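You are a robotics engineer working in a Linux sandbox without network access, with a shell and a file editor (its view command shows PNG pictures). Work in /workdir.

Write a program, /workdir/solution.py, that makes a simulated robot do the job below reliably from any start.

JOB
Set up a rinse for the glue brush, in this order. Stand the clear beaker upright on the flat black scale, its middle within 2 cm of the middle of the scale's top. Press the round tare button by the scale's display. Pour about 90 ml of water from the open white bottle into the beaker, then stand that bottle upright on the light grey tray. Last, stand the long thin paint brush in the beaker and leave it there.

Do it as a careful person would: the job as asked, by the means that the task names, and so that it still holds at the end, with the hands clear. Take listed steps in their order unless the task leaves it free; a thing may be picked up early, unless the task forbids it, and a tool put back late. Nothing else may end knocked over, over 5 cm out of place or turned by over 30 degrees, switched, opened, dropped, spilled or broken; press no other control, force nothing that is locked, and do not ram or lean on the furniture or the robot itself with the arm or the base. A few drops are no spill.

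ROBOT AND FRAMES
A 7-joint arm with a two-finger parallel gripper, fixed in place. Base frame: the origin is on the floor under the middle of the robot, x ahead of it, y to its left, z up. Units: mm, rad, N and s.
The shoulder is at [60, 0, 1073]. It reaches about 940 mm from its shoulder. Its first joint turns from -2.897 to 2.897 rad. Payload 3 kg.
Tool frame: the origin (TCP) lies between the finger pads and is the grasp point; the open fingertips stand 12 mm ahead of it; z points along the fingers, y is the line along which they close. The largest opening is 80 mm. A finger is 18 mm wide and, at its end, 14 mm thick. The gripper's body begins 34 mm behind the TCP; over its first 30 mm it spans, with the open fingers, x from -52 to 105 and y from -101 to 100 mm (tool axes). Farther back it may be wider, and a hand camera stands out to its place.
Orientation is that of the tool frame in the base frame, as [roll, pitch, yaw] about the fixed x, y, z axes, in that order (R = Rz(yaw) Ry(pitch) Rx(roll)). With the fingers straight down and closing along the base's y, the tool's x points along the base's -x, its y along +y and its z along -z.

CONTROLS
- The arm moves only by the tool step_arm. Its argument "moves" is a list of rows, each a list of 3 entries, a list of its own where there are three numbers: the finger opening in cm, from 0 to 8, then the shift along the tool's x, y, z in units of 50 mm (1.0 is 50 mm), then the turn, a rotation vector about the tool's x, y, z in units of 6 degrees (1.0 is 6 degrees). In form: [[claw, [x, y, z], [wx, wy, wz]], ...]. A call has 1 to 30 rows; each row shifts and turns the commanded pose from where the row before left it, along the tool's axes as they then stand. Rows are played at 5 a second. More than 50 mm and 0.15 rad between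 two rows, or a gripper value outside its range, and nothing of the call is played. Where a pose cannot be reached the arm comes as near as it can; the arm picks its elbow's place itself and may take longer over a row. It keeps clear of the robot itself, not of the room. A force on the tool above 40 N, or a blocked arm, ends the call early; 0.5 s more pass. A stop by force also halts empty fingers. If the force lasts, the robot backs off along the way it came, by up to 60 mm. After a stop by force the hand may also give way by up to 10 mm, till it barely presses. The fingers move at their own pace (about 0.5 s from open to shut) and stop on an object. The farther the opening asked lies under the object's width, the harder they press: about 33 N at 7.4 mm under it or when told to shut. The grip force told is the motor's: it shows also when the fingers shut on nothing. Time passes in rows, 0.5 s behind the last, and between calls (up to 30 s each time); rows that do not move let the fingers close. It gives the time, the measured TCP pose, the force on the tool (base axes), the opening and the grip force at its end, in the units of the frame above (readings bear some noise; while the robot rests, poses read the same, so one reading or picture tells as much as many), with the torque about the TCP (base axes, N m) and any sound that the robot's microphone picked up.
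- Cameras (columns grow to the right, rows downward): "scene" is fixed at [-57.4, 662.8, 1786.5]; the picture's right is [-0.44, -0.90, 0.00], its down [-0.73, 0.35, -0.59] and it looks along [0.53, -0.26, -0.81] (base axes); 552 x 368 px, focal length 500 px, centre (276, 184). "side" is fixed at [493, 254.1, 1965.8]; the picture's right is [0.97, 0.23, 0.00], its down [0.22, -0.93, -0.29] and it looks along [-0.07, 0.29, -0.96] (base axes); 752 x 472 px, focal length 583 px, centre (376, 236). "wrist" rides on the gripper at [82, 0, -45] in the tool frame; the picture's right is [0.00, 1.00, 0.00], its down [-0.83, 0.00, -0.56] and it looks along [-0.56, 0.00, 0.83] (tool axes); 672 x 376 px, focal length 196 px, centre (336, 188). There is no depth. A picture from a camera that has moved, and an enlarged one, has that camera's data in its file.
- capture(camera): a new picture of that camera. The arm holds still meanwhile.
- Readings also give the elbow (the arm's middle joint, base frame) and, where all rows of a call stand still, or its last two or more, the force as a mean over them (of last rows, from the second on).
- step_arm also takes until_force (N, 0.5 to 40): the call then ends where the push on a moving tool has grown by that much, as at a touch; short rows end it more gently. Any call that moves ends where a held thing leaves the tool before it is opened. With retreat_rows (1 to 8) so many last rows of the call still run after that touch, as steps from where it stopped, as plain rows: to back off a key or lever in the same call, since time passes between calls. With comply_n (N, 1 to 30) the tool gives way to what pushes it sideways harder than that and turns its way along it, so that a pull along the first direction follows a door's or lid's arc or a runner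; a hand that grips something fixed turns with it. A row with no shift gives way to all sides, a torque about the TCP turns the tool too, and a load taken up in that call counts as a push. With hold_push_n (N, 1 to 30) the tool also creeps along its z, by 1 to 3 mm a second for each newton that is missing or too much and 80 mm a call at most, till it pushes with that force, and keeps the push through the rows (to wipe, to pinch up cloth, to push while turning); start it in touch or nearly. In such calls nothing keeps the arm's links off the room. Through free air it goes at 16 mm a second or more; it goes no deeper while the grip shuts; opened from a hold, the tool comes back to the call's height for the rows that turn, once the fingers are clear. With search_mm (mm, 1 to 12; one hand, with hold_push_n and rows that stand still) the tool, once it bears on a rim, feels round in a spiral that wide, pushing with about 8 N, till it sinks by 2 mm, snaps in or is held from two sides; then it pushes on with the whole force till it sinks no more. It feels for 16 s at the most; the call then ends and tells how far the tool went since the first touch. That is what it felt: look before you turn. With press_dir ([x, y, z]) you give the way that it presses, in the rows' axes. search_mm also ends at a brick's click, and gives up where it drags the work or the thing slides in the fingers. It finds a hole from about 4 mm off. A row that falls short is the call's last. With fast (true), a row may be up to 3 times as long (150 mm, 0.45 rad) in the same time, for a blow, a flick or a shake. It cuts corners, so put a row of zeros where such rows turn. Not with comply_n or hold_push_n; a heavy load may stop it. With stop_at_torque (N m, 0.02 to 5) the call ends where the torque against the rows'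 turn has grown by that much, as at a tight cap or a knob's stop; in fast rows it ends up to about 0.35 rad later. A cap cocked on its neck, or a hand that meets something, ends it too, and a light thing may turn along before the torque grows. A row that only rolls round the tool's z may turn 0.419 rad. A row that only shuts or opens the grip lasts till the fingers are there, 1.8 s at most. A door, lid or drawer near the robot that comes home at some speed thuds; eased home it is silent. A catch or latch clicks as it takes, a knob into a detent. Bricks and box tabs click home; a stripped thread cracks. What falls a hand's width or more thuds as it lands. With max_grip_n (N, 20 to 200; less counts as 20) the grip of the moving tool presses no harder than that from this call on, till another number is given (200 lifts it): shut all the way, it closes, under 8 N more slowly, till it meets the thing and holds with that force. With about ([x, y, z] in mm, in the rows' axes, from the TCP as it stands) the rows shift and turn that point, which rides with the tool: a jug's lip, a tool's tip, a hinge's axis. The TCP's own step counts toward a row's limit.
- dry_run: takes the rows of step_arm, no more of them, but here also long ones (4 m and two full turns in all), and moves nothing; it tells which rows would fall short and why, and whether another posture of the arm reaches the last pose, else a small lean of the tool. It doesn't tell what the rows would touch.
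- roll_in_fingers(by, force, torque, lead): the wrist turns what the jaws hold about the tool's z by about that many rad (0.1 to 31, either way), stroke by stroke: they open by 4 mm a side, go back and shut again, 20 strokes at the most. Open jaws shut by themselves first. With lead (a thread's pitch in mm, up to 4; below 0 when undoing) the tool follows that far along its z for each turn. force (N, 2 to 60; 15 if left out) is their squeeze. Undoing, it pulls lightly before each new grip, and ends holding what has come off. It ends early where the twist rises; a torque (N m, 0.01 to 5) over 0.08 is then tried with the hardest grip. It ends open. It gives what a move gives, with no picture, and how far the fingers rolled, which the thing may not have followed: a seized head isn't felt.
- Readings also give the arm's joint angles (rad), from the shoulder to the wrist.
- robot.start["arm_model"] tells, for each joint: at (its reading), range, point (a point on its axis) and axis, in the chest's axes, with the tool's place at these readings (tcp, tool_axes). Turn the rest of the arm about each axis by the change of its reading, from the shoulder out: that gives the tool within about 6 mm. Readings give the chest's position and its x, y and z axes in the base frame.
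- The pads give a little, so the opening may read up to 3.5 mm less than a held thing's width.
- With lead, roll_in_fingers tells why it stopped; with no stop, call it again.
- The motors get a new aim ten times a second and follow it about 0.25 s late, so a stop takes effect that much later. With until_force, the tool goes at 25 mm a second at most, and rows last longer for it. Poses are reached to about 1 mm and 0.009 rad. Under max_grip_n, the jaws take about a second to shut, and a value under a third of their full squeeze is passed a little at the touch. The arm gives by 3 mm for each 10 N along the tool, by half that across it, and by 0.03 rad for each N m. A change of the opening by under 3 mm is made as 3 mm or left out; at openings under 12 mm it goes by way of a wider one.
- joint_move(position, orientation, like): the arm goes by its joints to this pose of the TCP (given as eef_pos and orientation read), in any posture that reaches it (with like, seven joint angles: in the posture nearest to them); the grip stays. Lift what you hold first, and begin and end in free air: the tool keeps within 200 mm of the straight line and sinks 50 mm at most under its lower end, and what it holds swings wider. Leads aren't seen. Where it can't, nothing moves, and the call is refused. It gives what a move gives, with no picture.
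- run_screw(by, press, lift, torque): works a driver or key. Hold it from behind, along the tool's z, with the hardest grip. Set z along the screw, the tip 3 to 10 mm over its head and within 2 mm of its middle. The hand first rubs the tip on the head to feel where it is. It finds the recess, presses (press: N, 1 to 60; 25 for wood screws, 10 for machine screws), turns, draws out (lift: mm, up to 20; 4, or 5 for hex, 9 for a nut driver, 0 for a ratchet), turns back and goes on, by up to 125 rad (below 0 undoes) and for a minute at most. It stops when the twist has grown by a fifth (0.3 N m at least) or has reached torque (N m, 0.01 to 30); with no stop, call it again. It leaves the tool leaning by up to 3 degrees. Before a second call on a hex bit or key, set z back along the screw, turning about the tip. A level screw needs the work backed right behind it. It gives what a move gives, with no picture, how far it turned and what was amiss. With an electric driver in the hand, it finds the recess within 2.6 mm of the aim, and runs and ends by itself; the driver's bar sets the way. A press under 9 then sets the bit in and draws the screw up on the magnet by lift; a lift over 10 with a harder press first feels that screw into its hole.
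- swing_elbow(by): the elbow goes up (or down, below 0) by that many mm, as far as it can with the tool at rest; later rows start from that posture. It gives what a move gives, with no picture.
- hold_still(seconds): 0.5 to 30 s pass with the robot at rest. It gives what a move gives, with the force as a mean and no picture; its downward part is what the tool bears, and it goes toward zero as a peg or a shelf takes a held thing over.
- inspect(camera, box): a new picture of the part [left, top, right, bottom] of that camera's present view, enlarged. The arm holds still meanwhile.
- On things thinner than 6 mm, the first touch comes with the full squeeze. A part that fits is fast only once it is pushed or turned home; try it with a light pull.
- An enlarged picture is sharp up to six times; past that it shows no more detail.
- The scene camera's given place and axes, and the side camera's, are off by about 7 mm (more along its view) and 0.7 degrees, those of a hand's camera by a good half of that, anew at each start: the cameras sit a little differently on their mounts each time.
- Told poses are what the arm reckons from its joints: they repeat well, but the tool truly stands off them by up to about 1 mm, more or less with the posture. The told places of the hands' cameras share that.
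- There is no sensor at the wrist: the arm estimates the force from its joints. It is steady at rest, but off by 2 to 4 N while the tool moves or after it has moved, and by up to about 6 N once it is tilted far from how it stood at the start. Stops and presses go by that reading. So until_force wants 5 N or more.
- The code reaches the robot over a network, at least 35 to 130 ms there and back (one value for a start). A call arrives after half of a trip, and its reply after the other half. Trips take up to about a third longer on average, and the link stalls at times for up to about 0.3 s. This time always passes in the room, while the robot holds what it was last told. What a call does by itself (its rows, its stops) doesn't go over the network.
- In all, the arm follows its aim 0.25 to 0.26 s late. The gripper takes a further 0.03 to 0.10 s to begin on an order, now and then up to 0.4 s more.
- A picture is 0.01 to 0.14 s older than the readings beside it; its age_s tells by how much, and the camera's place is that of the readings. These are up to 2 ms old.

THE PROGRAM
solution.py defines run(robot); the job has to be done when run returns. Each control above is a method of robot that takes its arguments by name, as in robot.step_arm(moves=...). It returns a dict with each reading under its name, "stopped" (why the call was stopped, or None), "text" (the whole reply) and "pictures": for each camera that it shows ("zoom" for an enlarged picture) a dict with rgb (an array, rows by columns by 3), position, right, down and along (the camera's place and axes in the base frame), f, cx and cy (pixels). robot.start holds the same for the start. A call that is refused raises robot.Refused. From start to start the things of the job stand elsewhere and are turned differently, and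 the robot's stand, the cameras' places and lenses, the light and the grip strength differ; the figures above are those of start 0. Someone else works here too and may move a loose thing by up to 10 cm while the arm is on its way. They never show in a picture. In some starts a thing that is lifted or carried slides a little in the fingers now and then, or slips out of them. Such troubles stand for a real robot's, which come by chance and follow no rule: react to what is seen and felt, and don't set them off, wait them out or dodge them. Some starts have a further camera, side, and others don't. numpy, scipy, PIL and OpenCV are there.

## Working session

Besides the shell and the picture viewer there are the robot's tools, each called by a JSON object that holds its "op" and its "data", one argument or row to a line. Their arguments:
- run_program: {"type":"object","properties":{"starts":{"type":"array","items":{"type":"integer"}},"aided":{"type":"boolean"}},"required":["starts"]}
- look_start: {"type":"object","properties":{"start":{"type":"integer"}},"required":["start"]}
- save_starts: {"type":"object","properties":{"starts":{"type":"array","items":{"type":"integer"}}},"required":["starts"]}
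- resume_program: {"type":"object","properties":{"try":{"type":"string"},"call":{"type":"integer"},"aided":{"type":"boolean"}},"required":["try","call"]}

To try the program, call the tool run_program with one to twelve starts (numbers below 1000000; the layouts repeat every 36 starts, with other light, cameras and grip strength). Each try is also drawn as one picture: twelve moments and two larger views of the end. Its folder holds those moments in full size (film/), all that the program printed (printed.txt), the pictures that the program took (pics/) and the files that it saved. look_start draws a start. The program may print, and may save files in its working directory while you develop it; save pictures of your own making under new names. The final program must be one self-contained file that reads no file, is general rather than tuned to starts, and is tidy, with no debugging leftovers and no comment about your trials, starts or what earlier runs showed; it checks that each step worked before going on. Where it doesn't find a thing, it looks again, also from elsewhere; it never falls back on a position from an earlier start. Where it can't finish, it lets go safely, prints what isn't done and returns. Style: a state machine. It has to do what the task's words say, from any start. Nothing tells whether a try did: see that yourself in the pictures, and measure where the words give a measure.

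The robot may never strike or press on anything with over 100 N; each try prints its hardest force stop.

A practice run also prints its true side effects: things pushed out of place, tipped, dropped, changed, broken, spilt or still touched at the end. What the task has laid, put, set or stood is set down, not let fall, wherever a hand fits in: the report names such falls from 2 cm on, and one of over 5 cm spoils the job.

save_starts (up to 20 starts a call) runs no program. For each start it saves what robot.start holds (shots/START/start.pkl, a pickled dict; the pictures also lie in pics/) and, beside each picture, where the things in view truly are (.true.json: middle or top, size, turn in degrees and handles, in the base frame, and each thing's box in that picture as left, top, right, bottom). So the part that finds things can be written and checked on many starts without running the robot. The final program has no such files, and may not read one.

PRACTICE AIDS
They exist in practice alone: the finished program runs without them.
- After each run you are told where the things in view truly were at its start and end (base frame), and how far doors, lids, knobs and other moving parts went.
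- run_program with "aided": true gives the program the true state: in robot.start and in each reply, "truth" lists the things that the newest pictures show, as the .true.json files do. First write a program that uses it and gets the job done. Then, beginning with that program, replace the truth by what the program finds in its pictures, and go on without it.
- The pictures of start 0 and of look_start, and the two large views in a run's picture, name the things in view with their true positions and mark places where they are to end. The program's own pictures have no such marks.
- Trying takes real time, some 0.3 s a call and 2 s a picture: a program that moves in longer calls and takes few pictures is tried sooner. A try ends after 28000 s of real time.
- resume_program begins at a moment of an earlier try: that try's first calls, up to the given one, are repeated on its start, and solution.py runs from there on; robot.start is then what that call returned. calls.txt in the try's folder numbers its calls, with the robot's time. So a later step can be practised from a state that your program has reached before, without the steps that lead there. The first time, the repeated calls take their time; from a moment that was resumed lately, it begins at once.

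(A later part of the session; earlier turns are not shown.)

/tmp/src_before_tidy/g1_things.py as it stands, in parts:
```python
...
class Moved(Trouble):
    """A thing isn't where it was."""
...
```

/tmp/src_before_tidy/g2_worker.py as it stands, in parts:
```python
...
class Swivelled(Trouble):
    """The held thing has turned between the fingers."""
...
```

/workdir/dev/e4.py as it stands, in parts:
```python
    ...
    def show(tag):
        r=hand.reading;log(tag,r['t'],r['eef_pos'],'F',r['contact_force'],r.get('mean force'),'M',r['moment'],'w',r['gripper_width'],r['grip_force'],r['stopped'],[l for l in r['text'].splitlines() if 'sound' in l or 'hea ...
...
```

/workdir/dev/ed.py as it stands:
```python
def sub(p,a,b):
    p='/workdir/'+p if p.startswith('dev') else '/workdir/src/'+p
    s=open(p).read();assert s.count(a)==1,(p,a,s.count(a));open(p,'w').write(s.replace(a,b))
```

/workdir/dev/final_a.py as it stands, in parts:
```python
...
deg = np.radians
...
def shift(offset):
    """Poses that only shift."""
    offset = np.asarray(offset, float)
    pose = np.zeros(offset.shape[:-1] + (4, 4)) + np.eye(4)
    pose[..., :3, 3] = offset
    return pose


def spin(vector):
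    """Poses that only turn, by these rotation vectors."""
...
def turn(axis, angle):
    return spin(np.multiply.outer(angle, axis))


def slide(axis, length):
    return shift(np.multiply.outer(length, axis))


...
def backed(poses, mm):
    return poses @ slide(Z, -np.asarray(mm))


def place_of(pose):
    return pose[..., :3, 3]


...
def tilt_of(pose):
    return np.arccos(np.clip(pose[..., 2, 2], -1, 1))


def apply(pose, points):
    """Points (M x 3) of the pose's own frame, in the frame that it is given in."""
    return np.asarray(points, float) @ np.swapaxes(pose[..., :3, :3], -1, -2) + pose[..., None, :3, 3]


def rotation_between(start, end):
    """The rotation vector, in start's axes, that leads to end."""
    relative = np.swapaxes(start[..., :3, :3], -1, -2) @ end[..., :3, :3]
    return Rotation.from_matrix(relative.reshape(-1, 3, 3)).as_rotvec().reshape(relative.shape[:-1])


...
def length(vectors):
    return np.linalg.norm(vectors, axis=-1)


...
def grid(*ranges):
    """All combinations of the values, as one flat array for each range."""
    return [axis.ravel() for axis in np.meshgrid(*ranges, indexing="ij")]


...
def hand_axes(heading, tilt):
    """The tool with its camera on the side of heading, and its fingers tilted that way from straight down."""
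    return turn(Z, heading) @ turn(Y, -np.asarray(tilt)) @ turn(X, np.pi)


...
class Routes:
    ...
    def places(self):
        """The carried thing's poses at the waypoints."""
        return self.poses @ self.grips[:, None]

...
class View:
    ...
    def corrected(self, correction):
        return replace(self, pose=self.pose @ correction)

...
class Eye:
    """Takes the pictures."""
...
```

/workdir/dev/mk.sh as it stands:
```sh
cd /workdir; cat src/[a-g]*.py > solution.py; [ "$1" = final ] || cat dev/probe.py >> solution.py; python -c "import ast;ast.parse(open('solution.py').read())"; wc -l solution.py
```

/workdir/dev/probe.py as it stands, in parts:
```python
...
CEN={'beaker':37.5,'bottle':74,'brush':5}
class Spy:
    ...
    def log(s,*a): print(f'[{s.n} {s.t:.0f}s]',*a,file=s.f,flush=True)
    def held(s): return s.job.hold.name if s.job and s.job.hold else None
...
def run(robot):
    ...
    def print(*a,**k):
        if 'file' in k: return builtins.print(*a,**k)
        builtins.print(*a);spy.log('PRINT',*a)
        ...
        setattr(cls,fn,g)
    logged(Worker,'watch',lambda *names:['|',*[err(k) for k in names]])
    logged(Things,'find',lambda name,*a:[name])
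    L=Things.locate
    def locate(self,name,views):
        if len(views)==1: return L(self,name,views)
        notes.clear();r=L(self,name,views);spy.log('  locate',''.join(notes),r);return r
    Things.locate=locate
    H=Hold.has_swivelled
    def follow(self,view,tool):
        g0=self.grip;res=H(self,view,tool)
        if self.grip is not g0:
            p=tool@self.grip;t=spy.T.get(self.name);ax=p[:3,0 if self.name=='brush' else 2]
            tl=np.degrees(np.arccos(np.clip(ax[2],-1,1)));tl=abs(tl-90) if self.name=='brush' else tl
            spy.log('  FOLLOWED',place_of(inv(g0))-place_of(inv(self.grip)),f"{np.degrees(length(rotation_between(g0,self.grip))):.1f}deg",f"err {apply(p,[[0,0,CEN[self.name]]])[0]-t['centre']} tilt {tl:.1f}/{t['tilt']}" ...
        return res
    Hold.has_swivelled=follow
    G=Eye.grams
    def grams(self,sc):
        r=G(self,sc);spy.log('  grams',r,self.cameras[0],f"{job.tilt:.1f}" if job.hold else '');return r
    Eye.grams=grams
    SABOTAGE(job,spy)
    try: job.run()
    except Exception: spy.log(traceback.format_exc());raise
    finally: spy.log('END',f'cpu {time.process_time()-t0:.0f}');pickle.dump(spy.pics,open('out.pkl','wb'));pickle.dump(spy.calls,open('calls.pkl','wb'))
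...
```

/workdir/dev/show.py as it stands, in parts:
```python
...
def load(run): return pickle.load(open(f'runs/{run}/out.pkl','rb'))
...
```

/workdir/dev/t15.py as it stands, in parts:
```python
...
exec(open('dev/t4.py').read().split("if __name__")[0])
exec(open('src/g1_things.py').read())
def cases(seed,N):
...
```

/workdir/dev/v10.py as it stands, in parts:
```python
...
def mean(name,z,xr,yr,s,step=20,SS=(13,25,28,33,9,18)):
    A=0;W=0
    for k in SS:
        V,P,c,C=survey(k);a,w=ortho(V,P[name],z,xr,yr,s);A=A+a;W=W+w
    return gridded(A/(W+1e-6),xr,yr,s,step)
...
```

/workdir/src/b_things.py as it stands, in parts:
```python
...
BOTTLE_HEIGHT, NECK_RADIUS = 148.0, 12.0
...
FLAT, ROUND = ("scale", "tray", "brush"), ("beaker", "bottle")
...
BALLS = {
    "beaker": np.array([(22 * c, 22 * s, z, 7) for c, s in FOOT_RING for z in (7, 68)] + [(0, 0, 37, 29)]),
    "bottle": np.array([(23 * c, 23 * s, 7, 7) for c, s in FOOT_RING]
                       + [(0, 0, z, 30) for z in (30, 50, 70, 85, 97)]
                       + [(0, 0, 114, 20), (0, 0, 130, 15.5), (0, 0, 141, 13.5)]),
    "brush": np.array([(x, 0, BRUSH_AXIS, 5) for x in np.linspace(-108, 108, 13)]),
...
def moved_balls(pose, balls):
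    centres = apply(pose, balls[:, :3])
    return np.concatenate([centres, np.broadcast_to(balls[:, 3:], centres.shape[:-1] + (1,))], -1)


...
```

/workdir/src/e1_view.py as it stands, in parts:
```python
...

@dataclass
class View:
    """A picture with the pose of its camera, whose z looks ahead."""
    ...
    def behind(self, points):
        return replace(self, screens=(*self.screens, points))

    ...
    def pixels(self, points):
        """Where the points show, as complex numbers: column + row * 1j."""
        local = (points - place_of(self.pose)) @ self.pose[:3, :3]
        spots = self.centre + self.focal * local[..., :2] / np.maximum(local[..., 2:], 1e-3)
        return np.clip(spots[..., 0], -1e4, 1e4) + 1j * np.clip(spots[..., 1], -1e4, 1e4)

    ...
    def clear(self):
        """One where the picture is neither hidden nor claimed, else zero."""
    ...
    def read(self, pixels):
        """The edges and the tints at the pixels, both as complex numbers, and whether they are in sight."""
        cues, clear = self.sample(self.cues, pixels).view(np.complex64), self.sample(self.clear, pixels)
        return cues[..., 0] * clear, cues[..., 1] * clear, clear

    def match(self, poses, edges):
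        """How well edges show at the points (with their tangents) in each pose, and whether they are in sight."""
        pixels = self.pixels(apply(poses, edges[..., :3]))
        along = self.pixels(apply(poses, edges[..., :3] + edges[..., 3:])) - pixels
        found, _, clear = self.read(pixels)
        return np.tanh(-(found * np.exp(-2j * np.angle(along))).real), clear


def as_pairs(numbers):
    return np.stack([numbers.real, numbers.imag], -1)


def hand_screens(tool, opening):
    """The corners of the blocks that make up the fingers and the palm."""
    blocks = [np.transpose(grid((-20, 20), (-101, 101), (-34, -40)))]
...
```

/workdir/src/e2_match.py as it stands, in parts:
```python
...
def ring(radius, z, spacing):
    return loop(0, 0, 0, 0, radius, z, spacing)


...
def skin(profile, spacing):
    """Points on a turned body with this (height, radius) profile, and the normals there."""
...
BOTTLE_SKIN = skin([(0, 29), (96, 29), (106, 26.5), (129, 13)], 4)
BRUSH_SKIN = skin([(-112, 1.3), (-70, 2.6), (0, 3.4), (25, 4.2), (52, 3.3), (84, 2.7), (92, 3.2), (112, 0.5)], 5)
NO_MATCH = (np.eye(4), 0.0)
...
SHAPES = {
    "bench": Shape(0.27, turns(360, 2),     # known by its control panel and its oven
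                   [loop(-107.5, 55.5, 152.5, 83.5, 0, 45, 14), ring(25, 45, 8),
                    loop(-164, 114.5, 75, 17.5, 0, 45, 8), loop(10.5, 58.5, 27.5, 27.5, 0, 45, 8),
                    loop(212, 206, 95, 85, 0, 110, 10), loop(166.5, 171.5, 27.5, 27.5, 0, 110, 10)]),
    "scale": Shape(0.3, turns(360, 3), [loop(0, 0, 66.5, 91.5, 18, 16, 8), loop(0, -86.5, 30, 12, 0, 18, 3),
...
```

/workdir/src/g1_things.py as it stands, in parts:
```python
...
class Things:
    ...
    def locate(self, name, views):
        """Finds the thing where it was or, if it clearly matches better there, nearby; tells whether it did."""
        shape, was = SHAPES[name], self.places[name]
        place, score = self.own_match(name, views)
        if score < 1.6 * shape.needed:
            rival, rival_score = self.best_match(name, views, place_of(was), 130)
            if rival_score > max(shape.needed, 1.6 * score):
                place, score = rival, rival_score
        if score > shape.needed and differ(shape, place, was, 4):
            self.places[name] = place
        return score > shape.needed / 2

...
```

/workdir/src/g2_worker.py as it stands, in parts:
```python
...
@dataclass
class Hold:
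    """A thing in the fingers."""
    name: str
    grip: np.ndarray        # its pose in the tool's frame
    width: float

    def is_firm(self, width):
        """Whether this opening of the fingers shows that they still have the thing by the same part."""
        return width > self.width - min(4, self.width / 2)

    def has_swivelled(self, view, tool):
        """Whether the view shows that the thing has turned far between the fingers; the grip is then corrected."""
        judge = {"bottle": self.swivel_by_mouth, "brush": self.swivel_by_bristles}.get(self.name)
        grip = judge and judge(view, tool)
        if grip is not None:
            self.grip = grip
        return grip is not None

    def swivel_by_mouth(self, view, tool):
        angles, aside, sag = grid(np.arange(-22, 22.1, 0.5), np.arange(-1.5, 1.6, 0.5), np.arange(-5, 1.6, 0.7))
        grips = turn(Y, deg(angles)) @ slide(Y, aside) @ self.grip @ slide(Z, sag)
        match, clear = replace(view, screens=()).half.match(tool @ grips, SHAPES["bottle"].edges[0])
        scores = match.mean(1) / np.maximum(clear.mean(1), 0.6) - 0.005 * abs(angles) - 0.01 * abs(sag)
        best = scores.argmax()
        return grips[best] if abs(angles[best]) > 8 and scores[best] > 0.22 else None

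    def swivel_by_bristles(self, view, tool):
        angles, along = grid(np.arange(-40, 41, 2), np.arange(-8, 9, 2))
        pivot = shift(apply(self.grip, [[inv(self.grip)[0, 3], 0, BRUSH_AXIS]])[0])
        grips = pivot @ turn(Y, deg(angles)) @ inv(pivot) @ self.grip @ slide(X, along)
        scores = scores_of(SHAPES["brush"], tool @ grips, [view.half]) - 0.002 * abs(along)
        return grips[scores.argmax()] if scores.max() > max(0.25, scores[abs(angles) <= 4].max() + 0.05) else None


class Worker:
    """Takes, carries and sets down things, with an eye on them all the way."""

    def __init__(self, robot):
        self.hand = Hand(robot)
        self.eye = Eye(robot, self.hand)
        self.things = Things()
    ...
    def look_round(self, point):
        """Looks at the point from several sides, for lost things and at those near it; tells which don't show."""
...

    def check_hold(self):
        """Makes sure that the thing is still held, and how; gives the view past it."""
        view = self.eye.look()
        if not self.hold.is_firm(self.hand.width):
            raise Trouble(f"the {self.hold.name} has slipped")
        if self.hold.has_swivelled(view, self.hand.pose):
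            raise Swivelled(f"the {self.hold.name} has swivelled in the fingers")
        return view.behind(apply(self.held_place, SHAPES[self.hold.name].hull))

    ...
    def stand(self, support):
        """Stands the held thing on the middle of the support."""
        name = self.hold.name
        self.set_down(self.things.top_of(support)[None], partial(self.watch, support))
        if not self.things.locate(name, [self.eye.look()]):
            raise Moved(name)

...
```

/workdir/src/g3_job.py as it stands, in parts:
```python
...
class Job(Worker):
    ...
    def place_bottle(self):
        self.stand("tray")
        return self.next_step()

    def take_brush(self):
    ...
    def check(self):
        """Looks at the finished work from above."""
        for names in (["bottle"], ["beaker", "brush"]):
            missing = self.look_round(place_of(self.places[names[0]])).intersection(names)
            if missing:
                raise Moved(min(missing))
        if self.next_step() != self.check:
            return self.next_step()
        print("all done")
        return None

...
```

```bash
cd /workdir && export OMP_NUM_THREADS=1; python dev/w10.py runs/026_start157848 tray 24 45 > dev/p0.txt 2>&1 & python dev/w10.py runs/026_start69656 brush 24 85 > dev/p1.txt 2>&1; wait; cat dev/p0.txt; echo; cat dev/p1.txt; python -c "
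from PIL import Image;import glob
L=[Image.open(f) for f in sorted(glob.glob('/workdir/dev/al_*.png'))]
S=Image.new('RGB',(sum(i.size[0] for i in L),max(i.size[1] for i in L)));x=0
for i in L: S.paste(i,(x,0));x+=i.size[0]
S.save('/workdir/dev/out.png')"
```

```text
['000', '003', '007', '011', '015', '018', '022', '026'] [1.06 0.49 6.04] [-0.11  0.29 -0.12]
bench True [283.83 702.03 900.  ]; scale True [615.08 366.03 900.  ]; tray True [226.58 624.28 900.  ]; bottle True [320.58 472.78 900.  ]; beaker True [413.83 405.03 900.  ]; brush True [ 12.08 663.53 900.  ]; 
26 ok True 0.3 | 28 ok True 0.21 | 31 ok True 0.16 | 33 ALARM True 0.09 | rival [209.33 655.53 900.  ] 0.2503874319635818
38 ok True 0.37 | 42 ok True 0.41 | 45 ok True 0.34 | 
['000', '003', '007', '011', '015', '018', '022', '026'] [-3.77 -0.04  6.13] [ 0.19 -0.41 -0.56]
bench True [355.44 631.78 900.  ]; scale True [770.44 306.03 900.  ]; tray True [236.19 591.78 900.  ]; bottle True [521.69 134.78 900.  ]; beaker True [520.19 507.03 900.  ]; brush True [355.69 465.28 900.  ]; 
26 ok True 0.28 | 28 ok False 0.21 | 31 ok False 0.18 | 33 ok False 0.1 | 37 ok False 0.16 | 39 ok False 0.11 | 41 ok False 0.05 | 43 ok False 0.0 | 46 ok False 0.0 | 48 ok False 0.0 | 50 ok False 0.0 | 52 ok False 0.0 | 54 ok False 0.0 | 59 ok False 0.0 | 64 ok True 0.31 | 67 ok False 0.14 | 69 ok False 0.09 | 74 ok True 0.36 | 78 ok True 0.38 | 81 ok True 0.29 | 85 ok False 0.2 | 
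```

View /workdir/dev/out.png

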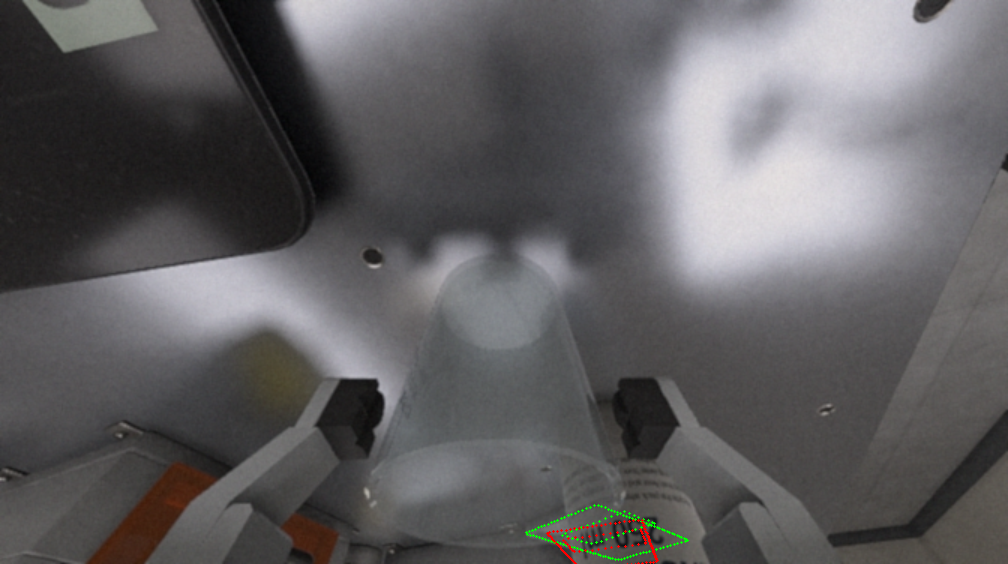

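```bash
cd /workdir && cat dev/ed.py && cp -r src dev/src_a && python - <<'E'
exec(open('dev/ed.py').read())
sub('src/e1_view.py','''        return np.tanh(-(found * np.exp(-2j * np.angle(along))).real), clear
''','''        return np.tanh(-(found * np.exp(-2j * np.angle(along))).real), clear

    def hollow(self, poses, edge):
        """How clearly the ring shows in each pose as the edge of a hole, which is darker inside."""
        inward = 0.35 * np.cross(Z, edge[:, 3:])
        (_, outer, clear), (_, inner, _) = [self.read(self.pixels(apply(poses, edge[:, :3] + side)))
                                            for side in (-inward, inward)]
        return (np.tanh(7 * (outer - inner).real) * (clear == 1)).mean(1) / np.maximum(clear.mean(1), 0.6)
''')
sub('src/e2_match.py','''BRUSH_SKIN = skin(''','''BORE_ENDS = [ring(11.65, z, 2) for z in (BOTTLE_HEIGHT, 129.5)]     # inside the bottle's neck
BRUSH_SKIN = skin(''')
s=open('src/g2_worker.py').read()
a=s.index('@dataclass\nclass Hold');b=s.index('    def swivel_by_bristles')
s=s[:a]+'''class Hold:
    """A thing in the fingers; its grip is its pose in the tool's frame."""

    def __init__(self, name, grip, width):
        self.name, self.width = name, width
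        self.grip = self.planned = grip

    def is_firm(self, width):
        """Whether this opening of the fingers shows that they still have the thing by the same part."""
        return width > self.width - min(4, self.width / 2)

    def follow(self, view, tool):
        """Corrects the grip where the view shows that the thing has slid or turned between the fingers."""
        judge = {"bottle": self.grip_by_bore, "brush": self.grip_by_bristles}.get(self.name)
        grip, balls = judge(view, tool) if judge else self.grip, BALLS[self.name]
        if length(moved_balls(grip, balls) - moved_balls(self.grip, balls)).max() > 4:
            self.grip = grip
        if length(rotation_between(self.planned, self.grip)) > deg(5.5):
            self.planned = self.grip
            raise Swivelled(f"the {self.name} has swivelled in the fingers")

    def grip_by_bore(self, view, tool):
        """The camera looks down the bottle's neck: the mouth tells where it is, and the far end how it leans."""
        view, mouth = replace(view, screens=()), slide(Z, BOTTLE_HEIGHT)
        angles, aside, sag = grid(np.arange(-22, 22.1, 0.5), np.arange(-2.5, 2.6, 0.5), np.arange(-5, 2.1))
        grips = turn(Y, deg(angles)) @ slide(Y, aside) @ self.grip @ slide(Z, sag)
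        scores = view.hollow(tool @ grips, BORE_ENDS[0])
        if scores.max() < 0.55:
            return self.grip
        rough = fine = grips[scores.argmax()]
        x, y, z, roll, pitch = grid([-0.3, 0, 0.3], [-0.3, 0, 0.3], [-1, 0, 1], np.arange(-2, 3), np.arange(-4, 5))
        for step in (1, 0.6, 0.3):
            changes = shift(step * np.c_[x, y, z]) @ spin(step * deg(1.5) * np.c_[roll, pitch, 0 * x])
            grips = fine @ mouth @ changes @ inv(mouth)
            near, far = [view.hollow(tool @ grips, end) for end in BORE_ENDS]
            best = (near + far).argmax()
            fine = grips[best]
        return fine if far[best] > 0.5 else rough

'''+s[b:]
s=s.replace('def swivel_by_bristles','def grip_by_bristles').replace('scores[abs(angles) <= 4].max() + 0.05) else None','scores[abs(angles) <= 4].max() + 0.05) else self.grip')
open('src/g2_worker.py','w').write(s)
sub('src/g2_worker.py','''        return grips[scores.argmax()] if scores.max() > max(0.25, scores[abs(angles) <= 4].max() + 0.05) else self.grip
''','''        is_clear = scores.max() > max(0.25, scores[abs(angles) <= 4].max() + 0.05)
        return grips[scores.argmax()] if is_clear else self.grip
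''')
sub('src/g2_worker.py','''        if self.hold.has_swivelled(view, self.hand.pose):
            raise Swivelled(f"the {self.hold.name} has swivelled in the fingers")
''','''        self.hold.follow(view, self.hand.pose)
''')
sub('src/g2_worker.py','''    def check_hold(self):''','''    def inspect(self, *names):
        """Makes sure of things that stand together, from several sides."""
        missing = self.look_round(place_of(self.places[names[0]])).intersection(names)
        if missing:
            raise Moved(min(missing))

    def check_hold(self):''')
sub('src/g3_job.py','''        for names in (["bottle"], ["beaker", "brush"]):
            missing = self.look_round(place_of(self.places[names[0]])).intersection(names)
            if missing:
                raise Moved(min(missing))
''','''        self.inspect("bottle")
        self.inspect("beaker", "brush")
''')
sub('src/g3_job.py','''        self.stand("tray")
''','''        self.stand("tray")
        self.inspect("bottle")
''')
sub('src/g1_things.py','''        shape, was = SHAPES[name], self.places[name]
        if self.alarms[name] >= 3''','''        shape, was = SHAPES[name], self.places[name]
        if name in FLAT and "bottle" in self.places:
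            view = view.behind(apply(self.places["bottle"], SHAPES["bottle"].hull))
        if self.alarms[name] >= 3''')
s=open('dev/probe.py').read()
a=s.index('    H=Hold.has_swivelled');b=s.index('    G=Eye.grams')
s=s[:a]+'''    H=Hold.follow
    def follow(self,view,tool):
        g0=self.grip
        try: H(self,view,tool)
        finally:
          if self.grip is not g0:
            p=tool@self.grip;t=spy.T.get(self.name);ax=p[:3,0 if self.name=='brush' else 2]
            tl=np.degrees(np.arccos(np.clip(ax[2],-1,1)));tl=abs(tl-90) if self.name=='brush' else tl
            spy.log('  FOLLOWED',self.name,place_of(inv(g0)@self.grip),np.degrees(rotation_between(g0,self.grip)),f"err {apply(p,[[0,0,CEN[self.name]]])[0]-t['centre']} tilt {tl:.1f}/{t['tilt']}" if t else '')
    Hold.follow=follow
'''+s[b:]
open('dev/probe.py','w').write(s)
E
cat > dev/w11.py <<'E'
"""replay of the bottle tracker over all recorded holds (aided and not)"""
exec(open('dev/show.py').read().split("if __name__")[0])
from itertools import groupby
nominal=inv(backed(slide(Z,83)@hand_axes(0.0,deg(60)),3.5))
D=pickle.load(open('dev/held.pkl','rb'))
for i,(run,L) in enumerate(groupby(D,key=lambda p:p['run'])):
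    if i%2!=int(sys.argv[1]): continue
    h=Hold('bottle',nominal,58);out=[];last=None
    for p in L:
        if p['width']<55: continue
        if last and p['n']-last>14: h=Hold('bottle',nominal,58)
        last=p['n'];g0=h.grip;flag=''
        try: h.follow(view(p),p['tool'])
        except Swivelled: flag='!SWIVEL'
        if h.grip is not g0:
            r=inv(nominal)@h.grip
            out.append(f"[{p['n']} foot {place_of(r)} ang {np.degrees(rotation_between(np.eye(4),r))[:2]} tilt {np.degrees(tilt_of(p['tool']@h.grip)):.0f}/{p['T']['bottle']['tilt']}{flag}]")
    print(run,*out)
E
export OMP_NUM_THREADS=1; python dev/w11.py 0 > dev/p0.txt 2>&1 & python dev/w11.py 1 > dev/p1.txt 2>&1; wait; sort dev/p0.txt dev/p1.txt
```

```text
def sub(p,a,b):
    p='/workdir/'+p if p.startswith('dev') else '/workdir/src/'+p
    s=open(p).read();assert s.count(a)==1,(p,a,s.count(a));open(p,'w').write(s.replace(a,b))
         ^^^^^^^^
         ^^^^^^^^
    try: h.follow(view(p),p['tool'])
    try: h.follow(view(p),p['tool'])
  File "/workdir/dev/w11.py", line 13, in <module>
  File "/workdir/dev/w11.py", line 13, in <module>
AttributeError: 'Hold' object has no attribute 'follow'
AttributeError: 'Hold' object has no attribute 'follow'
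Traceback (most recent call last):
Traceback (most recent call last):Traceback (most recent call last):
  File "<stdin>", line 2, in <module>
  File "<string>", line 3, in sub
FileNotFoundError: [Errno 2] No such file or directory: '/workdir/src/src/e1_view.py'
```

```bash
cd /workdir && python - <<'E'
exec(open('dev/ed.py').read())
sub('e1_view.py','''        return np.tanh(-(found * np.exp(-2j * np.angle(along))).real), clear
''','''        return np.tanh(-(found * np.exp(-2j * np.angle(along))).real), clear

    def hollow(self, poses, edge):
        """How clearly the ring shows in each pose as the edge of a hole, which is darker inside."""
        inward = 0.35 * np.cross(Z, edge[:, 3:])
        (_, outer, clear), (_, inner, _) = [self.read(self.pixels(apply(poses, edge[:, :3] + side)))
                                            for side in (-inward, inward)]
        return (np.tanh(7 * (outer - inner).real) * (clear == 1)).mean(1) / np.maximum(clear.mean(1), 0.6)
''')
sub('e2_match.py','''BRUSH_SKIN = skin(''','''BORE_ENDS = [ring(11.65, z, 2) for z in (BOTTLE_HEIGHT, 129.5)]     # inside the bottle's neck
BRUSH_SKIN = skin(''')
s=open('src/g2_worker.py').read()
a=s.index('@dataclass\nclass Hold');b=s.index('    def swivel_by_bristles')
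s=s[:a]+'''class Hold:
    """A thing in the fingers; its grip is its pose in the tool's frame."""

    def __init__(self, name, grip, width):
        self.name, self.width = name, width
        self.grip = self.planned = grip

    def is_firm(self, width):
        """Whether this opening of the fingers shows that they still have the thing by the same part."""
        return width > self.width - min(4, self.width / 2)

    def follow(self, view, tool):
        """Corrects the grip where the view shows that the thing has slid or turned between the fingers."""
        judge = {"bottle": self.grip_by_bore, "brush": self.grip_by_bristles}.get(self.name)
        grip, balls = judge(view, tool) if judge else self.grip, BALLS[self.name]
        if length(moved_balls(grip, balls) - moved_balls(self.grip, balls)).max() > 4:
            self.grip = grip
        if length(rotation_between(self.planned, self.grip)) > deg(5.5):
            self.planned = self.grip
            raise Swivelled(f"the {self.name} has swivelled in the fingers")

    def grip_by_bore(self, view, tool):
        """The camera looks down the bottle's neck: the mouth tells where it is, and the far end how it leans."""
        view, mouth = replace(view, screens=()), slide(Z, BOTTLE_HEIGHT)
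        angles, aside, sag = grid(np.arange(-22, 22.1, 0.5), np.arange(-2.5, 2.6, 0.5), np.arange(-5, 2.1))
        grips = turn(Y, deg(angles)) @ slide(Y, aside) @ self.grip @ slide(Z, sag)
        scores = view.hollow(tool @ grips, BORE_ENDS[0])
        if scores.max() < 0.55:
            return self.grip
        rough = fine = grips[scores.argmax()]
        x, y, z, roll, pitch = grid([-0.3, 0, 0.3], [-0.3, 0, 0.3], [-1, 0, 1], np.arange(-2, 3), np.arange(-4, 5))
        for step in (1, 0.6, 0.3):
            changes = shift(step * np.c_[x, y, z]) @ spin(step * deg(1.5) * np.c_[roll, pitch, 0 * x])
            grips = fine @ mouth @ changes @ inv(mouth)
            near, far = [view.hollow(tool @ grips, end) for end in BORE_ENDS]
            best = (near + far).argmax()
            fine = grips[best]
        return fine if far[best] > 0.5 else rough

'''+s[b:]
s=s.replace('def swivel_by_bristles','def grip_by_bristles')
open('src/g2_worker.py','w').write(s)
sub('g2_worker.py','''        return grips[scores.argmax()] if scores.max() > max(0.25, scores[abs(angles) <= 4].max() + 0.05) else None
''','''        is_clear = scores.max() > max(0.25, scores[abs(angles) <= 4].max() + 0.05)
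        return grips[scores.argmax()] if is_clear else self.grip
''')
sub('g2_worker.py','''        if self.hold.has_swivelled(view, self.hand.pose):
            raise Swivelled(f"the {self.hold.name} has swivelled in the fingers")
''','''        self.hold.follow(view, self.hand.pose)
''')
sub('g2_worker.py','''    def check_hold(self):''','''    def verify(self, *names):
        """Makes sure, from several sides, of things that stand together."""
        missing = self.look_round(place_of(self.places[names[0]])).intersection(names)
        if missing:
            raise Moved(min(missing))

    def check_hold(self):''')
sub('g3_job.py','''        for names in (["bottle"], ["beaker", "brush"]):
            missing = self.look_round(place_of(self.places[names[0]])).intersection(names)
            if missing:
                raise Moved(min(missing))
''','''        self.verify("bottle")
        self.verify("beaker", "brush")
''')
sub('g3_job.py','''        self.stand("tray")
''','''        self.stand("tray")
        self.verify("bottle")
''')
sub('g1_things.py','''        shape, was = SHAPES[name], self.places[name]
        if self.alarms[name] >= 3''','''        shape, was = SHAPES[name], self.places[name]
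        if name in FLAT and "bottle" in self.places:
            view = view.behind(apply(self.places["bottle"], SHAPES["bottle"].hull))
        if self.alarms[name] >= 3''')
s=open('dev/probe.py').read()
a=s.index('    H=Hold.has_swivelled');b=s.index('    G=Eye.grams')
s=s[:a]+'''    H=Hold.follow
    def follow(self,view,tool):
        g0=self.grip
        try: H(self,view,tool)
        finally:
          if self.grip is not g0:
            p=tool@self.grip;t=spy.T.get(self.name);ax=p[:3,0 if self.name=='brush' else 2]
            tl=np.degrees(np.arccos(np.clip(ax[2],-1,1)));tl=abs(tl-90) if self.name=='brush' else tl
            spy.log('  FOLLOWED',self.name,place_of(inv(g0)@self.grip),np.degrees(rotation_between(g0,self.grip)),f"err {apply(p,[[0,0,CEN[self.name]]])[0]-t['centre']} tilt {tl:.1f}/{t['tilt']}" if t else '')
    Hold.follow=follow
'''+s[b:]
open('dev/probe.py','w').write(s)
E
export OMP_NUM_THREADS=1; python dev/w11.py 0 > dev/p0.txt 2>&1 & python dev/w11.py 1 > dev/p1.txt 2>&1; wait; sort dev/p0.txt dev/p1.txt
```

```text
021_start13 [179 foot [-4.5 -0.4  1.1] ang [-0.   1.4] tilt 0/2]
021_start22
021_start25 [207 foot [ 7.3 -0.   1.6] ang [-0. -5.] tilt 84/85] [327 foot [11.6 -0.5  2.2] ang [-0. -8.] tilt 87/87!SWIVEL] [339 foot [ 7.6 -0.3  1.4] ang [-0.  -6.6] tilt 6/7] [372 foot [-4.4 -1.7  0.8] ang [-0.4  2. ] tilt 2/0] [378 foot [-0.4  1.5  0.7] ang [0.6 0.6] tilt 50/50]
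022_start12 [76 foot [-2.9 -3.6 -1.2] ang [-1.5  0. ] tilt 1/0]
022_start15 [100 foot [-4.4 -0.5  1. ] ang [0. 3.] tilt 53/49] [200 foot [ 8.3  1.  -5.2] ang [ 0.4 -2.8] tilt 3/3]
022_start16
022_start19
022_start20 [162 foot [-4.2  0.6 -0.2] ang [-0.   1.5] tilt 1/0]
022_start23
022_start24 [98 foot [-4.5 -0.9  1.1] ang [-0.6  1. ] tilt 1/1] [110 foot [-8.5 -1.1 -0.7] ang [-0.6  3.5] tilt 3/3] [116 foot [-13.1  -0.6  -1.3] ang [-0.   6.5] tilt 7/6!SWIVEL]
022_start26 [169 foot [-4.9 -0.3  0.8] ang [-0.   1.6] tilt 1/0] [189 foot [-0.4 -0.5  1.2] ang [-0.  -0.5] tilt 0/0]
024_start24 [158 foot [-3.7  1.1  1.4] ang [1.1 1.5] tilt 2/0]
024_start38 [197 foot [-4.7  0.8 -0.2] ang [-0.   1.4] tilt 1/0]
024_start39
024_start41
024_start42
024_start43 [215 foot [-4.1 -1.3  0.1] ang [-0.4  1.4] tilt 2/0]
024_start44
024_start46 [82 foot [-4.2  0.8  0.4] ang [-0.   1.1] tilt 1/0]
025_start53 [244 foot [-0.7 -1.2  0.4] ang [-0.4  2.1] tilt 2/1]
025_start54
025_start63
025_start65
025_start67
025_start68 [172 foot [-4.9  0.7 -0.5] ang [0.4 1.5] tilt 2/0]
025_start69
025_start70
025_start71
```

```bash
cd /workdir && cat > dev/w12.py <<'E'
exec(open('dev/show.py').read().split("if __name__")[0])
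nominal=inv(backed(slide(Z,83)@hand_axes(0.0,deg(60)),3.5))
bad=('021_start25','022_start15','022_start19','022_start24')
D=[p for p in pickle.load(open('dev/held.pkl','rb')) if p['run'] not in bad and p['width']>55 and tilt_of(p['tool']@nominal)<.1][::4]
for spec in sys.argv[1:]:
    r0,r1,z=map(float,spec.split(','));BORE_ENDS[:]=[ring(r0,148,2),ring(r1,z,2)]
    R=[]
    for p in D:
        g=inv(nominal)@Hold('bottle',nominal,58).grip_by_bore(view(p),p['tool'])
        R.append(np.r_[place_of(g),np.degrees(rotation_between(np.eye(4),g))[:2]])
    R=np.array(R);np.set_printoptions(precision=2);print(spec,len(R),'mean',R.mean(0),'sd',R.std(0),'max',abs(R).max(0),flush=True)
E
export OMP_NUM_THREADS=1; python dev/w12.py 11.65,11.65,129.5 11.65,11.85,128.5 11.65,12.05,127.5 > dev/p0.txt 2>&1 & python dev/w12.py 11.65,11.45,130.5 11.5,11.7,128.5 11.8,12,128.5 > dev/p1.txt 2>&1; wait; cat dev/p0.txt dev/p1.txt
```

```text
11.65,11.65,129.5 123 mean [-1.66  0.05  0.01  0.1   0.58] sd [1.62 0.89 0.74 0.45 0.56] max [5.08 2.66 2.07 1.5  1.55]
11.65,11.85,128.5 123 mean [-1.09 -0.01  0.05  0.08  0.36] sd [1.61 0.8  0.73 0.41 0.53] max [5.08 2.65 2.36 1.5  1.5 ]
11.65,12.05,127.5 123 mean [-0.35 -0.04  0.03  0.06  0.06] sd [1.72 0.7  0.74 0.36 0.54] max [5.08 2.14 2.36 1.05 1.5 ]
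11.65,11.45,130.5 123 mean [-2.56  0.05  0.05  0.09  0.94] sd [1.76 1.32 0.73 0.6  0.69] max [6.28 3.58 2.06 1.5  2.55]
11.5,11.7,128.5 123 mean [-0.8  -0.01  0.64  0.07  0.21] sd [1.61 0.77 0.71 0.37 0.51] max [4.04 2.14 2.66 1.05 1.5 ]
11.8,12,128.5 123 mean [-1.18  0.02 -0.58  0.09  0.42] sd [1.6  0.78 0.75 0.39 0.54] max [4.65 2.67 2.51 1.5  1.5 ]
```

```bash
cd /workdir && python - <<'E'
exec(open('dev/ed.py').read())
sub('e2_match.py','''BORE_ENDS = [ring(11.65, z, 2) for z in (BOTTLE_HEIGHT, 129.5)]     # inside the bottle's neck''','''BORE_ENDS = [ring(11.6, BOTTLE_HEIGHT, 2), ring(11.85, 128, 2)]     # inside the bottle's neck''')
sub('g2_worker.py','moved_balls(self.grip, balls)).max() > 4:','moved_balls(self.grip, balls)).max() > 5:')
E
export OMP_NUM_THREADS=1; python dev/w11.py 0 > dev/p0.txt 2>&1 & python dev/w11.py 1 > dev/p1.txt 2>&1; wait; sort dev/p0.txt dev/p1.txt | grep foot
cat > dev/w13.py <<'E'
import sys
sys.argv=['','runs/026_start552472']
__name__='x'
exec(open('dev/w1.py').read())
h=Hold('bottle',grip,58)
for f in fs:
    n=int(f[-13:-10])
    if n==553: h=Hold('bottle',grip,58)
    if 107<n<378 or n in(553,555):
        v,tool=view(f,58);g0=h.grip;flag=''
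        try: h.follow(v.corrected(corr),tool)
        except Swivelled: flag='SWIVEL'
        if h.grip is not g0: r=inv(grip)@h.grip;print(n,place_of(r),np.degrees(rotation_between(np.eye(4),r)),flag)
E
sh dev/mk.sh final; python dev/w13.py; sh dev/mk.sh
```

```text
021_start22 [162 foot [ 5.3  2.  -0. ] ang [ 1.  -1.5] tilt 24/25] [241 foot [ 0.3  0.9 -0.4] ang [0.6 0.5] tilt 1/1]
021_start25 [207 foot [ 7.3 -0.   1.6] ang [-0. -5.] tilt 84/85]
022_start15 [184 foot [ 6.9 -0.4 -5.9] ang [ 0.  -2.5] tilt 2/3]
022_start24 [110 foot [-6.   0.3 -0.6] ang [0.  2.5] tilt 2/3] [126 foot [-12.    1.9  -0.6] ang [0.9 5.9] tilt 66/66!SWIVEL]
022_start26 [169 foot [-6.   0.9  1.1] ang [0.4 2. ] tilt 2/0]
1712 solution.py
['000', '003', '007', '011', '015', '018', '022', '026'] [0.2  3.02 0.2 ] [-0.06  0.34 -0.11]
241 [ 5.17 -0.    0.34] [-0.  -3.5  0. ] 
251 [27.8  -0.    2.92] [ -0.  -13.3   0. ] SWIVEL
553 [-10.35  -3.31   2.5 ] [-2.4   6.    0.11] SWIVEL
1805 solution.py
```

{"op": "run_program", "data": {
  "starts": [552472,24,25,15],
  "aided": true
}}

```text
start 552472: the program ran to its end; ended at 333 s after 326 calls; force stops 0; side effects: none; picture: runs/029_start552472/film.png
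truly, at the start (base frame, mm): beaker middle [441.0, 468.0, 938.0], turned 1.0 degrees; bench scale middle [672.0, 371.0, 909.0], turned -4.0 degrees; bench scale tare button middle [721.0, 281.0, 919.0], slid to -0.0 (shut 0.0, open 2.0); rinse water bottle middle [350.0, 343.0, 974.0], turned 13.0 degrees; parts tray middle [166.0, 612.0, 905.0], turned -61.0 degrees; small paint brush middle [268.0, 484.0, 905.0], turned -165.0 degrees; red emergency stop button middle [320.0, 667.0, 965.0], slid to 0.0 (shut 0.0, open 6.0)
truly, at the end (base frame, mm): beaker middle [672.0, 371.0, 956.0], turned 21.0 degrees; bench scale middle [672.0, 371.0, 909.0], turned -3.0 degrees; bench scale tare button middle [721.0, 281.0, 919.0], slid to -0.0 (shut 0.0, open 2.0); rinse water bottle middle [166.0, 612.0, 981.0], turned -98.0 degrees; parts tray middle [166.0, 612.0, 905.0], turned -62.0 degrees; small paint brush middle [660.0, 405.0, 1018.0], turned -70.0 degrees; lid middle [552.0, 127.0, 908.0], turned -45.0 degrees; purple start button middle [622.0, 608.0, 1015.0], slid to -0.0 (shut 0.0, open 3.0); cure time dial middle [559.0, 672.0, 1019.0], turned to 0.0 degrees (shut 0.0, open 110.0); curing drawer middle [584.0, 633.0, 927.0], slid to 0.0 (shut 0.0, open 115.0)
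truly, parts that move: bench scale tare button slides from 0 (shut) to 2 (open) mm: -0 at the start, -0 to 1.5 on the way, -0 at the end; red emergency stop button slides from 0 (shut) to 6 (open) mm: 0 at the start, 0 to 0 on the way, 0 at the end; purple start button slides from 0 (shut) to 3 (open) mm: -0 at the start, -0 to -0 on the way, -0 at the end; cure time dial turns from 0 (shut) to 110 (open) degrees: 0 at the start, 0 to 0 on the way, 0 at the end; curing drawer slides from 0 (shut) to 115 (open) mm: 0 at the start, 0 to 0 on the way, 0 at the end; main switch turns from 0 (shut) to 90 (open) degrees: 90 at the start, 90 to 90 on the way, 90 at the end; blue reset button slides from 0 (shut) to 3 (open) mm: -0 at the start, -0 to -0 on the way, -0 at the end; conveyor switch turns from 0 (shut) to 70 (open) degrees: 0 at the start, 0 to 0 on the way, 0 at the end
take_beaker: the beaker isn't where it was
poured 90.7 g
all done

start 24: the program ran to its end; ended at 285 s after 282 calls; force stops 0; side effects: none; picture: runs/029_start24/film.png
truly, at the start (base frame, mm): beaker middle [414.0, 406.0, 938.0], turned 112.0 degrees; bench scale middle [615.0, 366.0, 909.0], turned -61.0 degrees; bench scale tare button middle [567.0, 276.0, 919.0], slid to -0.0 (shut 0.0, open 2.0); rinse water bottle middle [321.0, 474.0, 974.0], turned 54.0 degrees; parts tray middle [228.0, 625.0, 905.0], turned 161.0 degrees; small paint brush middle [13.0, 663.0, 905.0], turned 127.0 degrees; lid middle [516.0, 163.0, 908.0], turned -45.0 degrees
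truly, at the end (base frame, mm): beaker middle [616.0, 366.0, 956.0], turned 122.0 degrees; bench scale middle [615.0, 366.0, 909.0], turned -61.0 degrees; bench scale tare button middle [567.0, 276.0, 919.0], slid to -0.0 (shut 0.0, open 2.0); rinse water bottle middle [228.0, 625.0, 981.0], turned 63.0 degrees; parts tray middle [228.0, 625.0, 905.0], turned 161.0 degrees; small paint brush middle [628.0, 333.0, 1018.0], turned 110.0 degrees; lid middle [516.0, 163.0, 908.0], turned -45.0 degrees; purple start button middle [587.0, 643.0, 1015.0], slid to -0.0 (shut 0.0, open 3.0); cure time dial middle [523.0, 707.0, 1019.0], turned to 0.0 degrees (shut 0.0, open 110.0); curing drawer middle [548.0, 668.0, 927.0], slid to 0.0 (shut 0.0, open 115.0)
truly, parts that move: bench scale tare button slides from 0 (shut) to 2 (open) mm: -0 at the start, -0 to 1.5 on the way, -0 at the end; purple start button slides from 0 (shut) to 3 (open) mm: -0 at the start, -0 to -0 on the way, -0 at the end; cure time dial turns from 0 (shut) to 110 (open) degrees: 0 at the start, 0 to 0 on the way, 0 at the end; curing drawer slides from 0 (shut) to 115 (open) mm: 0 at the start, 0 to 0 on the way, 0 at the end; red emergency stop button slides from 0 (shut) to 6 (open) mm: 0 at the start, 0 to 0 on the way, 0 at the end; main switch turns from 0 (shut) to 90 (open) degrees: 90 at the start, 90 to 90 on the way, 90 at the end; conveyor switch turns from 0 (shut) to 70 (open) degrees: 0 at the start, 0 to 0 on the way, 0 at the end; blue reset button slides from 0 (shut) to 3 (open) mm: -0 at the start, -0 to -0 on the way, -0 at the end
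poured 92.4 g
all done

start 25: the program ran to its end; ended at 336 s after 328 calls; force stops 0; side effects: none; picture: runs/029_start25/film.png
truly, at the start (base frame, mm): beaker middle [426.0, -160.0, 938.0], turned 159.0 degrees; bench scale middle [705.0, -224.0, 909.0], turned -51.0 degrees; bench scale tare button middle [672.0, -321.0, 919.0], slid to -0.0 (shut 0.0, open 2.0); rinse water bottle middle [469.0, 153.0, 974.0], turned 89.0 degrees; parts tray middle [475.0, 362.0, 905.0], turned 14.0 degrees; small paint brush middle [370.0, 200.0, 905.0], turned -90.0 degrees; lid middle [430.0, -300.0, 908.0], turned -90.0 degrees
truly, at the end (base frame, mm): beaker middle [705.0, -226.0, 956.0], turned 129.0 degrees; bench scale middle [705.0, -224.0, 909.0], turned -51.0 degrees; bench scale tare button middle [672.0, -321.0, 919.0], slid to -0.0 (shut 0.0, open 2.0); rinse water bottle middle [474.0, 363.0, 981.0], turned 149.0 degrees; parts tray middle [475.0, 362.0, 905.0], turned 14.0 degrees; small paint brush middle [713.0, -191.0, 1018.0], turned -101.0 degrees; purple start button middle [820.0, -10.0, 1015.0], slid to -0.0 (shut 0.0, open 3.0); lid middle [430.0, -300.0, 908.0], turned -90.0 degrees; cure time dial middle [820.0, 80.0, 1019.0], turned to 0.0 degrees (shut 0.0, open 110.0); curing drawer middle [810.0, 35.0, 927.0], slid to 0.0 (shut 0.0, open 115.0)
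truly, parts that move: bench scale tare button slides from 0 (shut) to 2 (open) mm: -0 at the start, -0 to 1.5 on the way, -0 at the end; purple start button slides from 0 (shut) to 3 (open) mm: -0 at the start, -0 to -0 on the way, -0 at the end; cure time dial turns from 0 (shut) to 110 (open) degrees: 0 at the start, 0 to 0 on the way, 0 at the end; curing drawer slides from 0 (shut) to 115 (open) mm: 0 at the start, 0 to 0 on the way, 0 at the end; red emergency stop button slides from 0 (shut) to 6 (open) mm: 0 at the start, 0 to 0 on the way, 0 at the end; main switch turns from 0 (shut) to 90 (open) degrees: 90 at the start, 90 to 90 on the way, 90 at the end; conveyor switch turns from 0 (shut) to 70 (open) degrees: 0 at the start, 0 to 0 on the way, 0 at the end; blue reset button slides from 0 (shut) to 3 (open) mm: -0 at the start, -0 to -0 on the way, -0 at the end
poured 90.1 g
take_brush: the brush isn't where it was
all done

start 15: the program ran to its end; ended at 359 s after 319 calls; force stops 0; side effects: none; picture: runs/029_start15/film.png
truly, at the start (base frame, mm): beaker middle [424.0, 261.0, 938.0], turned 80.0 degrees; bench scale middle [626.0, 328.0, 909.0], turned -19.0 degrees; bench scale tare button middle [651.0, 229.0, 919.0], slid to -0.0 (shut 0.0, open 2.0); rinse water bottle middle [484.0, 151.0, 974.0], turned -137.0 degrees; parts tray middle [271.0, 428.0, 905.0], turned -111.0 degrees; small paint brush middle [153.0, 571.0, 905.0], turned 64.0 degrees; red emergency stop button middle [285.0, 631.0, 965.0], slid to 0.0 (shut 0.0, open 6.0); blue reset button middle [232.0, 692.0, 950.0], slid to -0.0 (shut 0.0, open 3.0)
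truly, at the end (base frame, mm): beaker middle [630.0, 327.0, 956.0], turned 120.0 degrees; bench scale middle [626.0, 328.0, 909.0], turned -19.0 degrees; bench scale tare button middle [651.0, 229.0, 919.0], slid to -0.0 (shut 0.0, open 2.0); rinse water bottle middle [272.0, 427.0, 981.0], turned -105.0 degrees; parts tray middle [271.0, 428.0, 905.0], turned -111.0 degrees; small paint brush middle [616.0, 360.0, 1018.0], turned -70.0 degrees; purple start button middle [587.0, 573.0, 1015.0], slid to -0.0 (shut 0.0, open 3.0); lid middle [516.0, 92.0, 908.0], turned -45.0 degrees; cure time dial middle [523.0, 636.0, 1019.0], turned to 0.0 degrees (shut 0.0, open 110.0); curing drawer middle [548.0, 598.0, 927.0], slid to 0.0 (shut 0.0, open 115.0)
truly, parts that move: bench scale tare button slides from 0 (shut) to 2 (open) mm: -0 at the start, -0 to 1.5 on the way, -0 at the end; red emergency stop button slides from 0 (shut) to 6 (open) mm: 0 at the start, 0 to 0 on the way, 0 at the end; blue reset button slides from 0 (shut) to 3 (open) mm: -0 at the start, -0 to -0 on the way, -0 at the end; purple start button slides from 0 (shut) to 3 (open) mm: -0 at the start, -0 to -0 on the way, -0 at the end; cure time dial turns from 0 (shut) to 110 (open) degrees: 0 at the start, 0 to 0 on the way, 0 at the end; curing drawer slides from 0 (shut) to 115 (open) mm: 0 at the start, 0 to 0 on the way, 0 at the end; main switch turns from 0 (shut) to 90 (open) degrees: 90 at the start, 90 to 90 on the way, 90 at the end; conveyor switch turns from 0 (shut) to 70 (open) degrees: 0 at the start, 0 to 0 on the way, 0 at the end
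pour: the arm stopped short (stopped in row 3: the held thing left the tool; the commanded pose is now the measured one)
poured 91.9 g
all done
```

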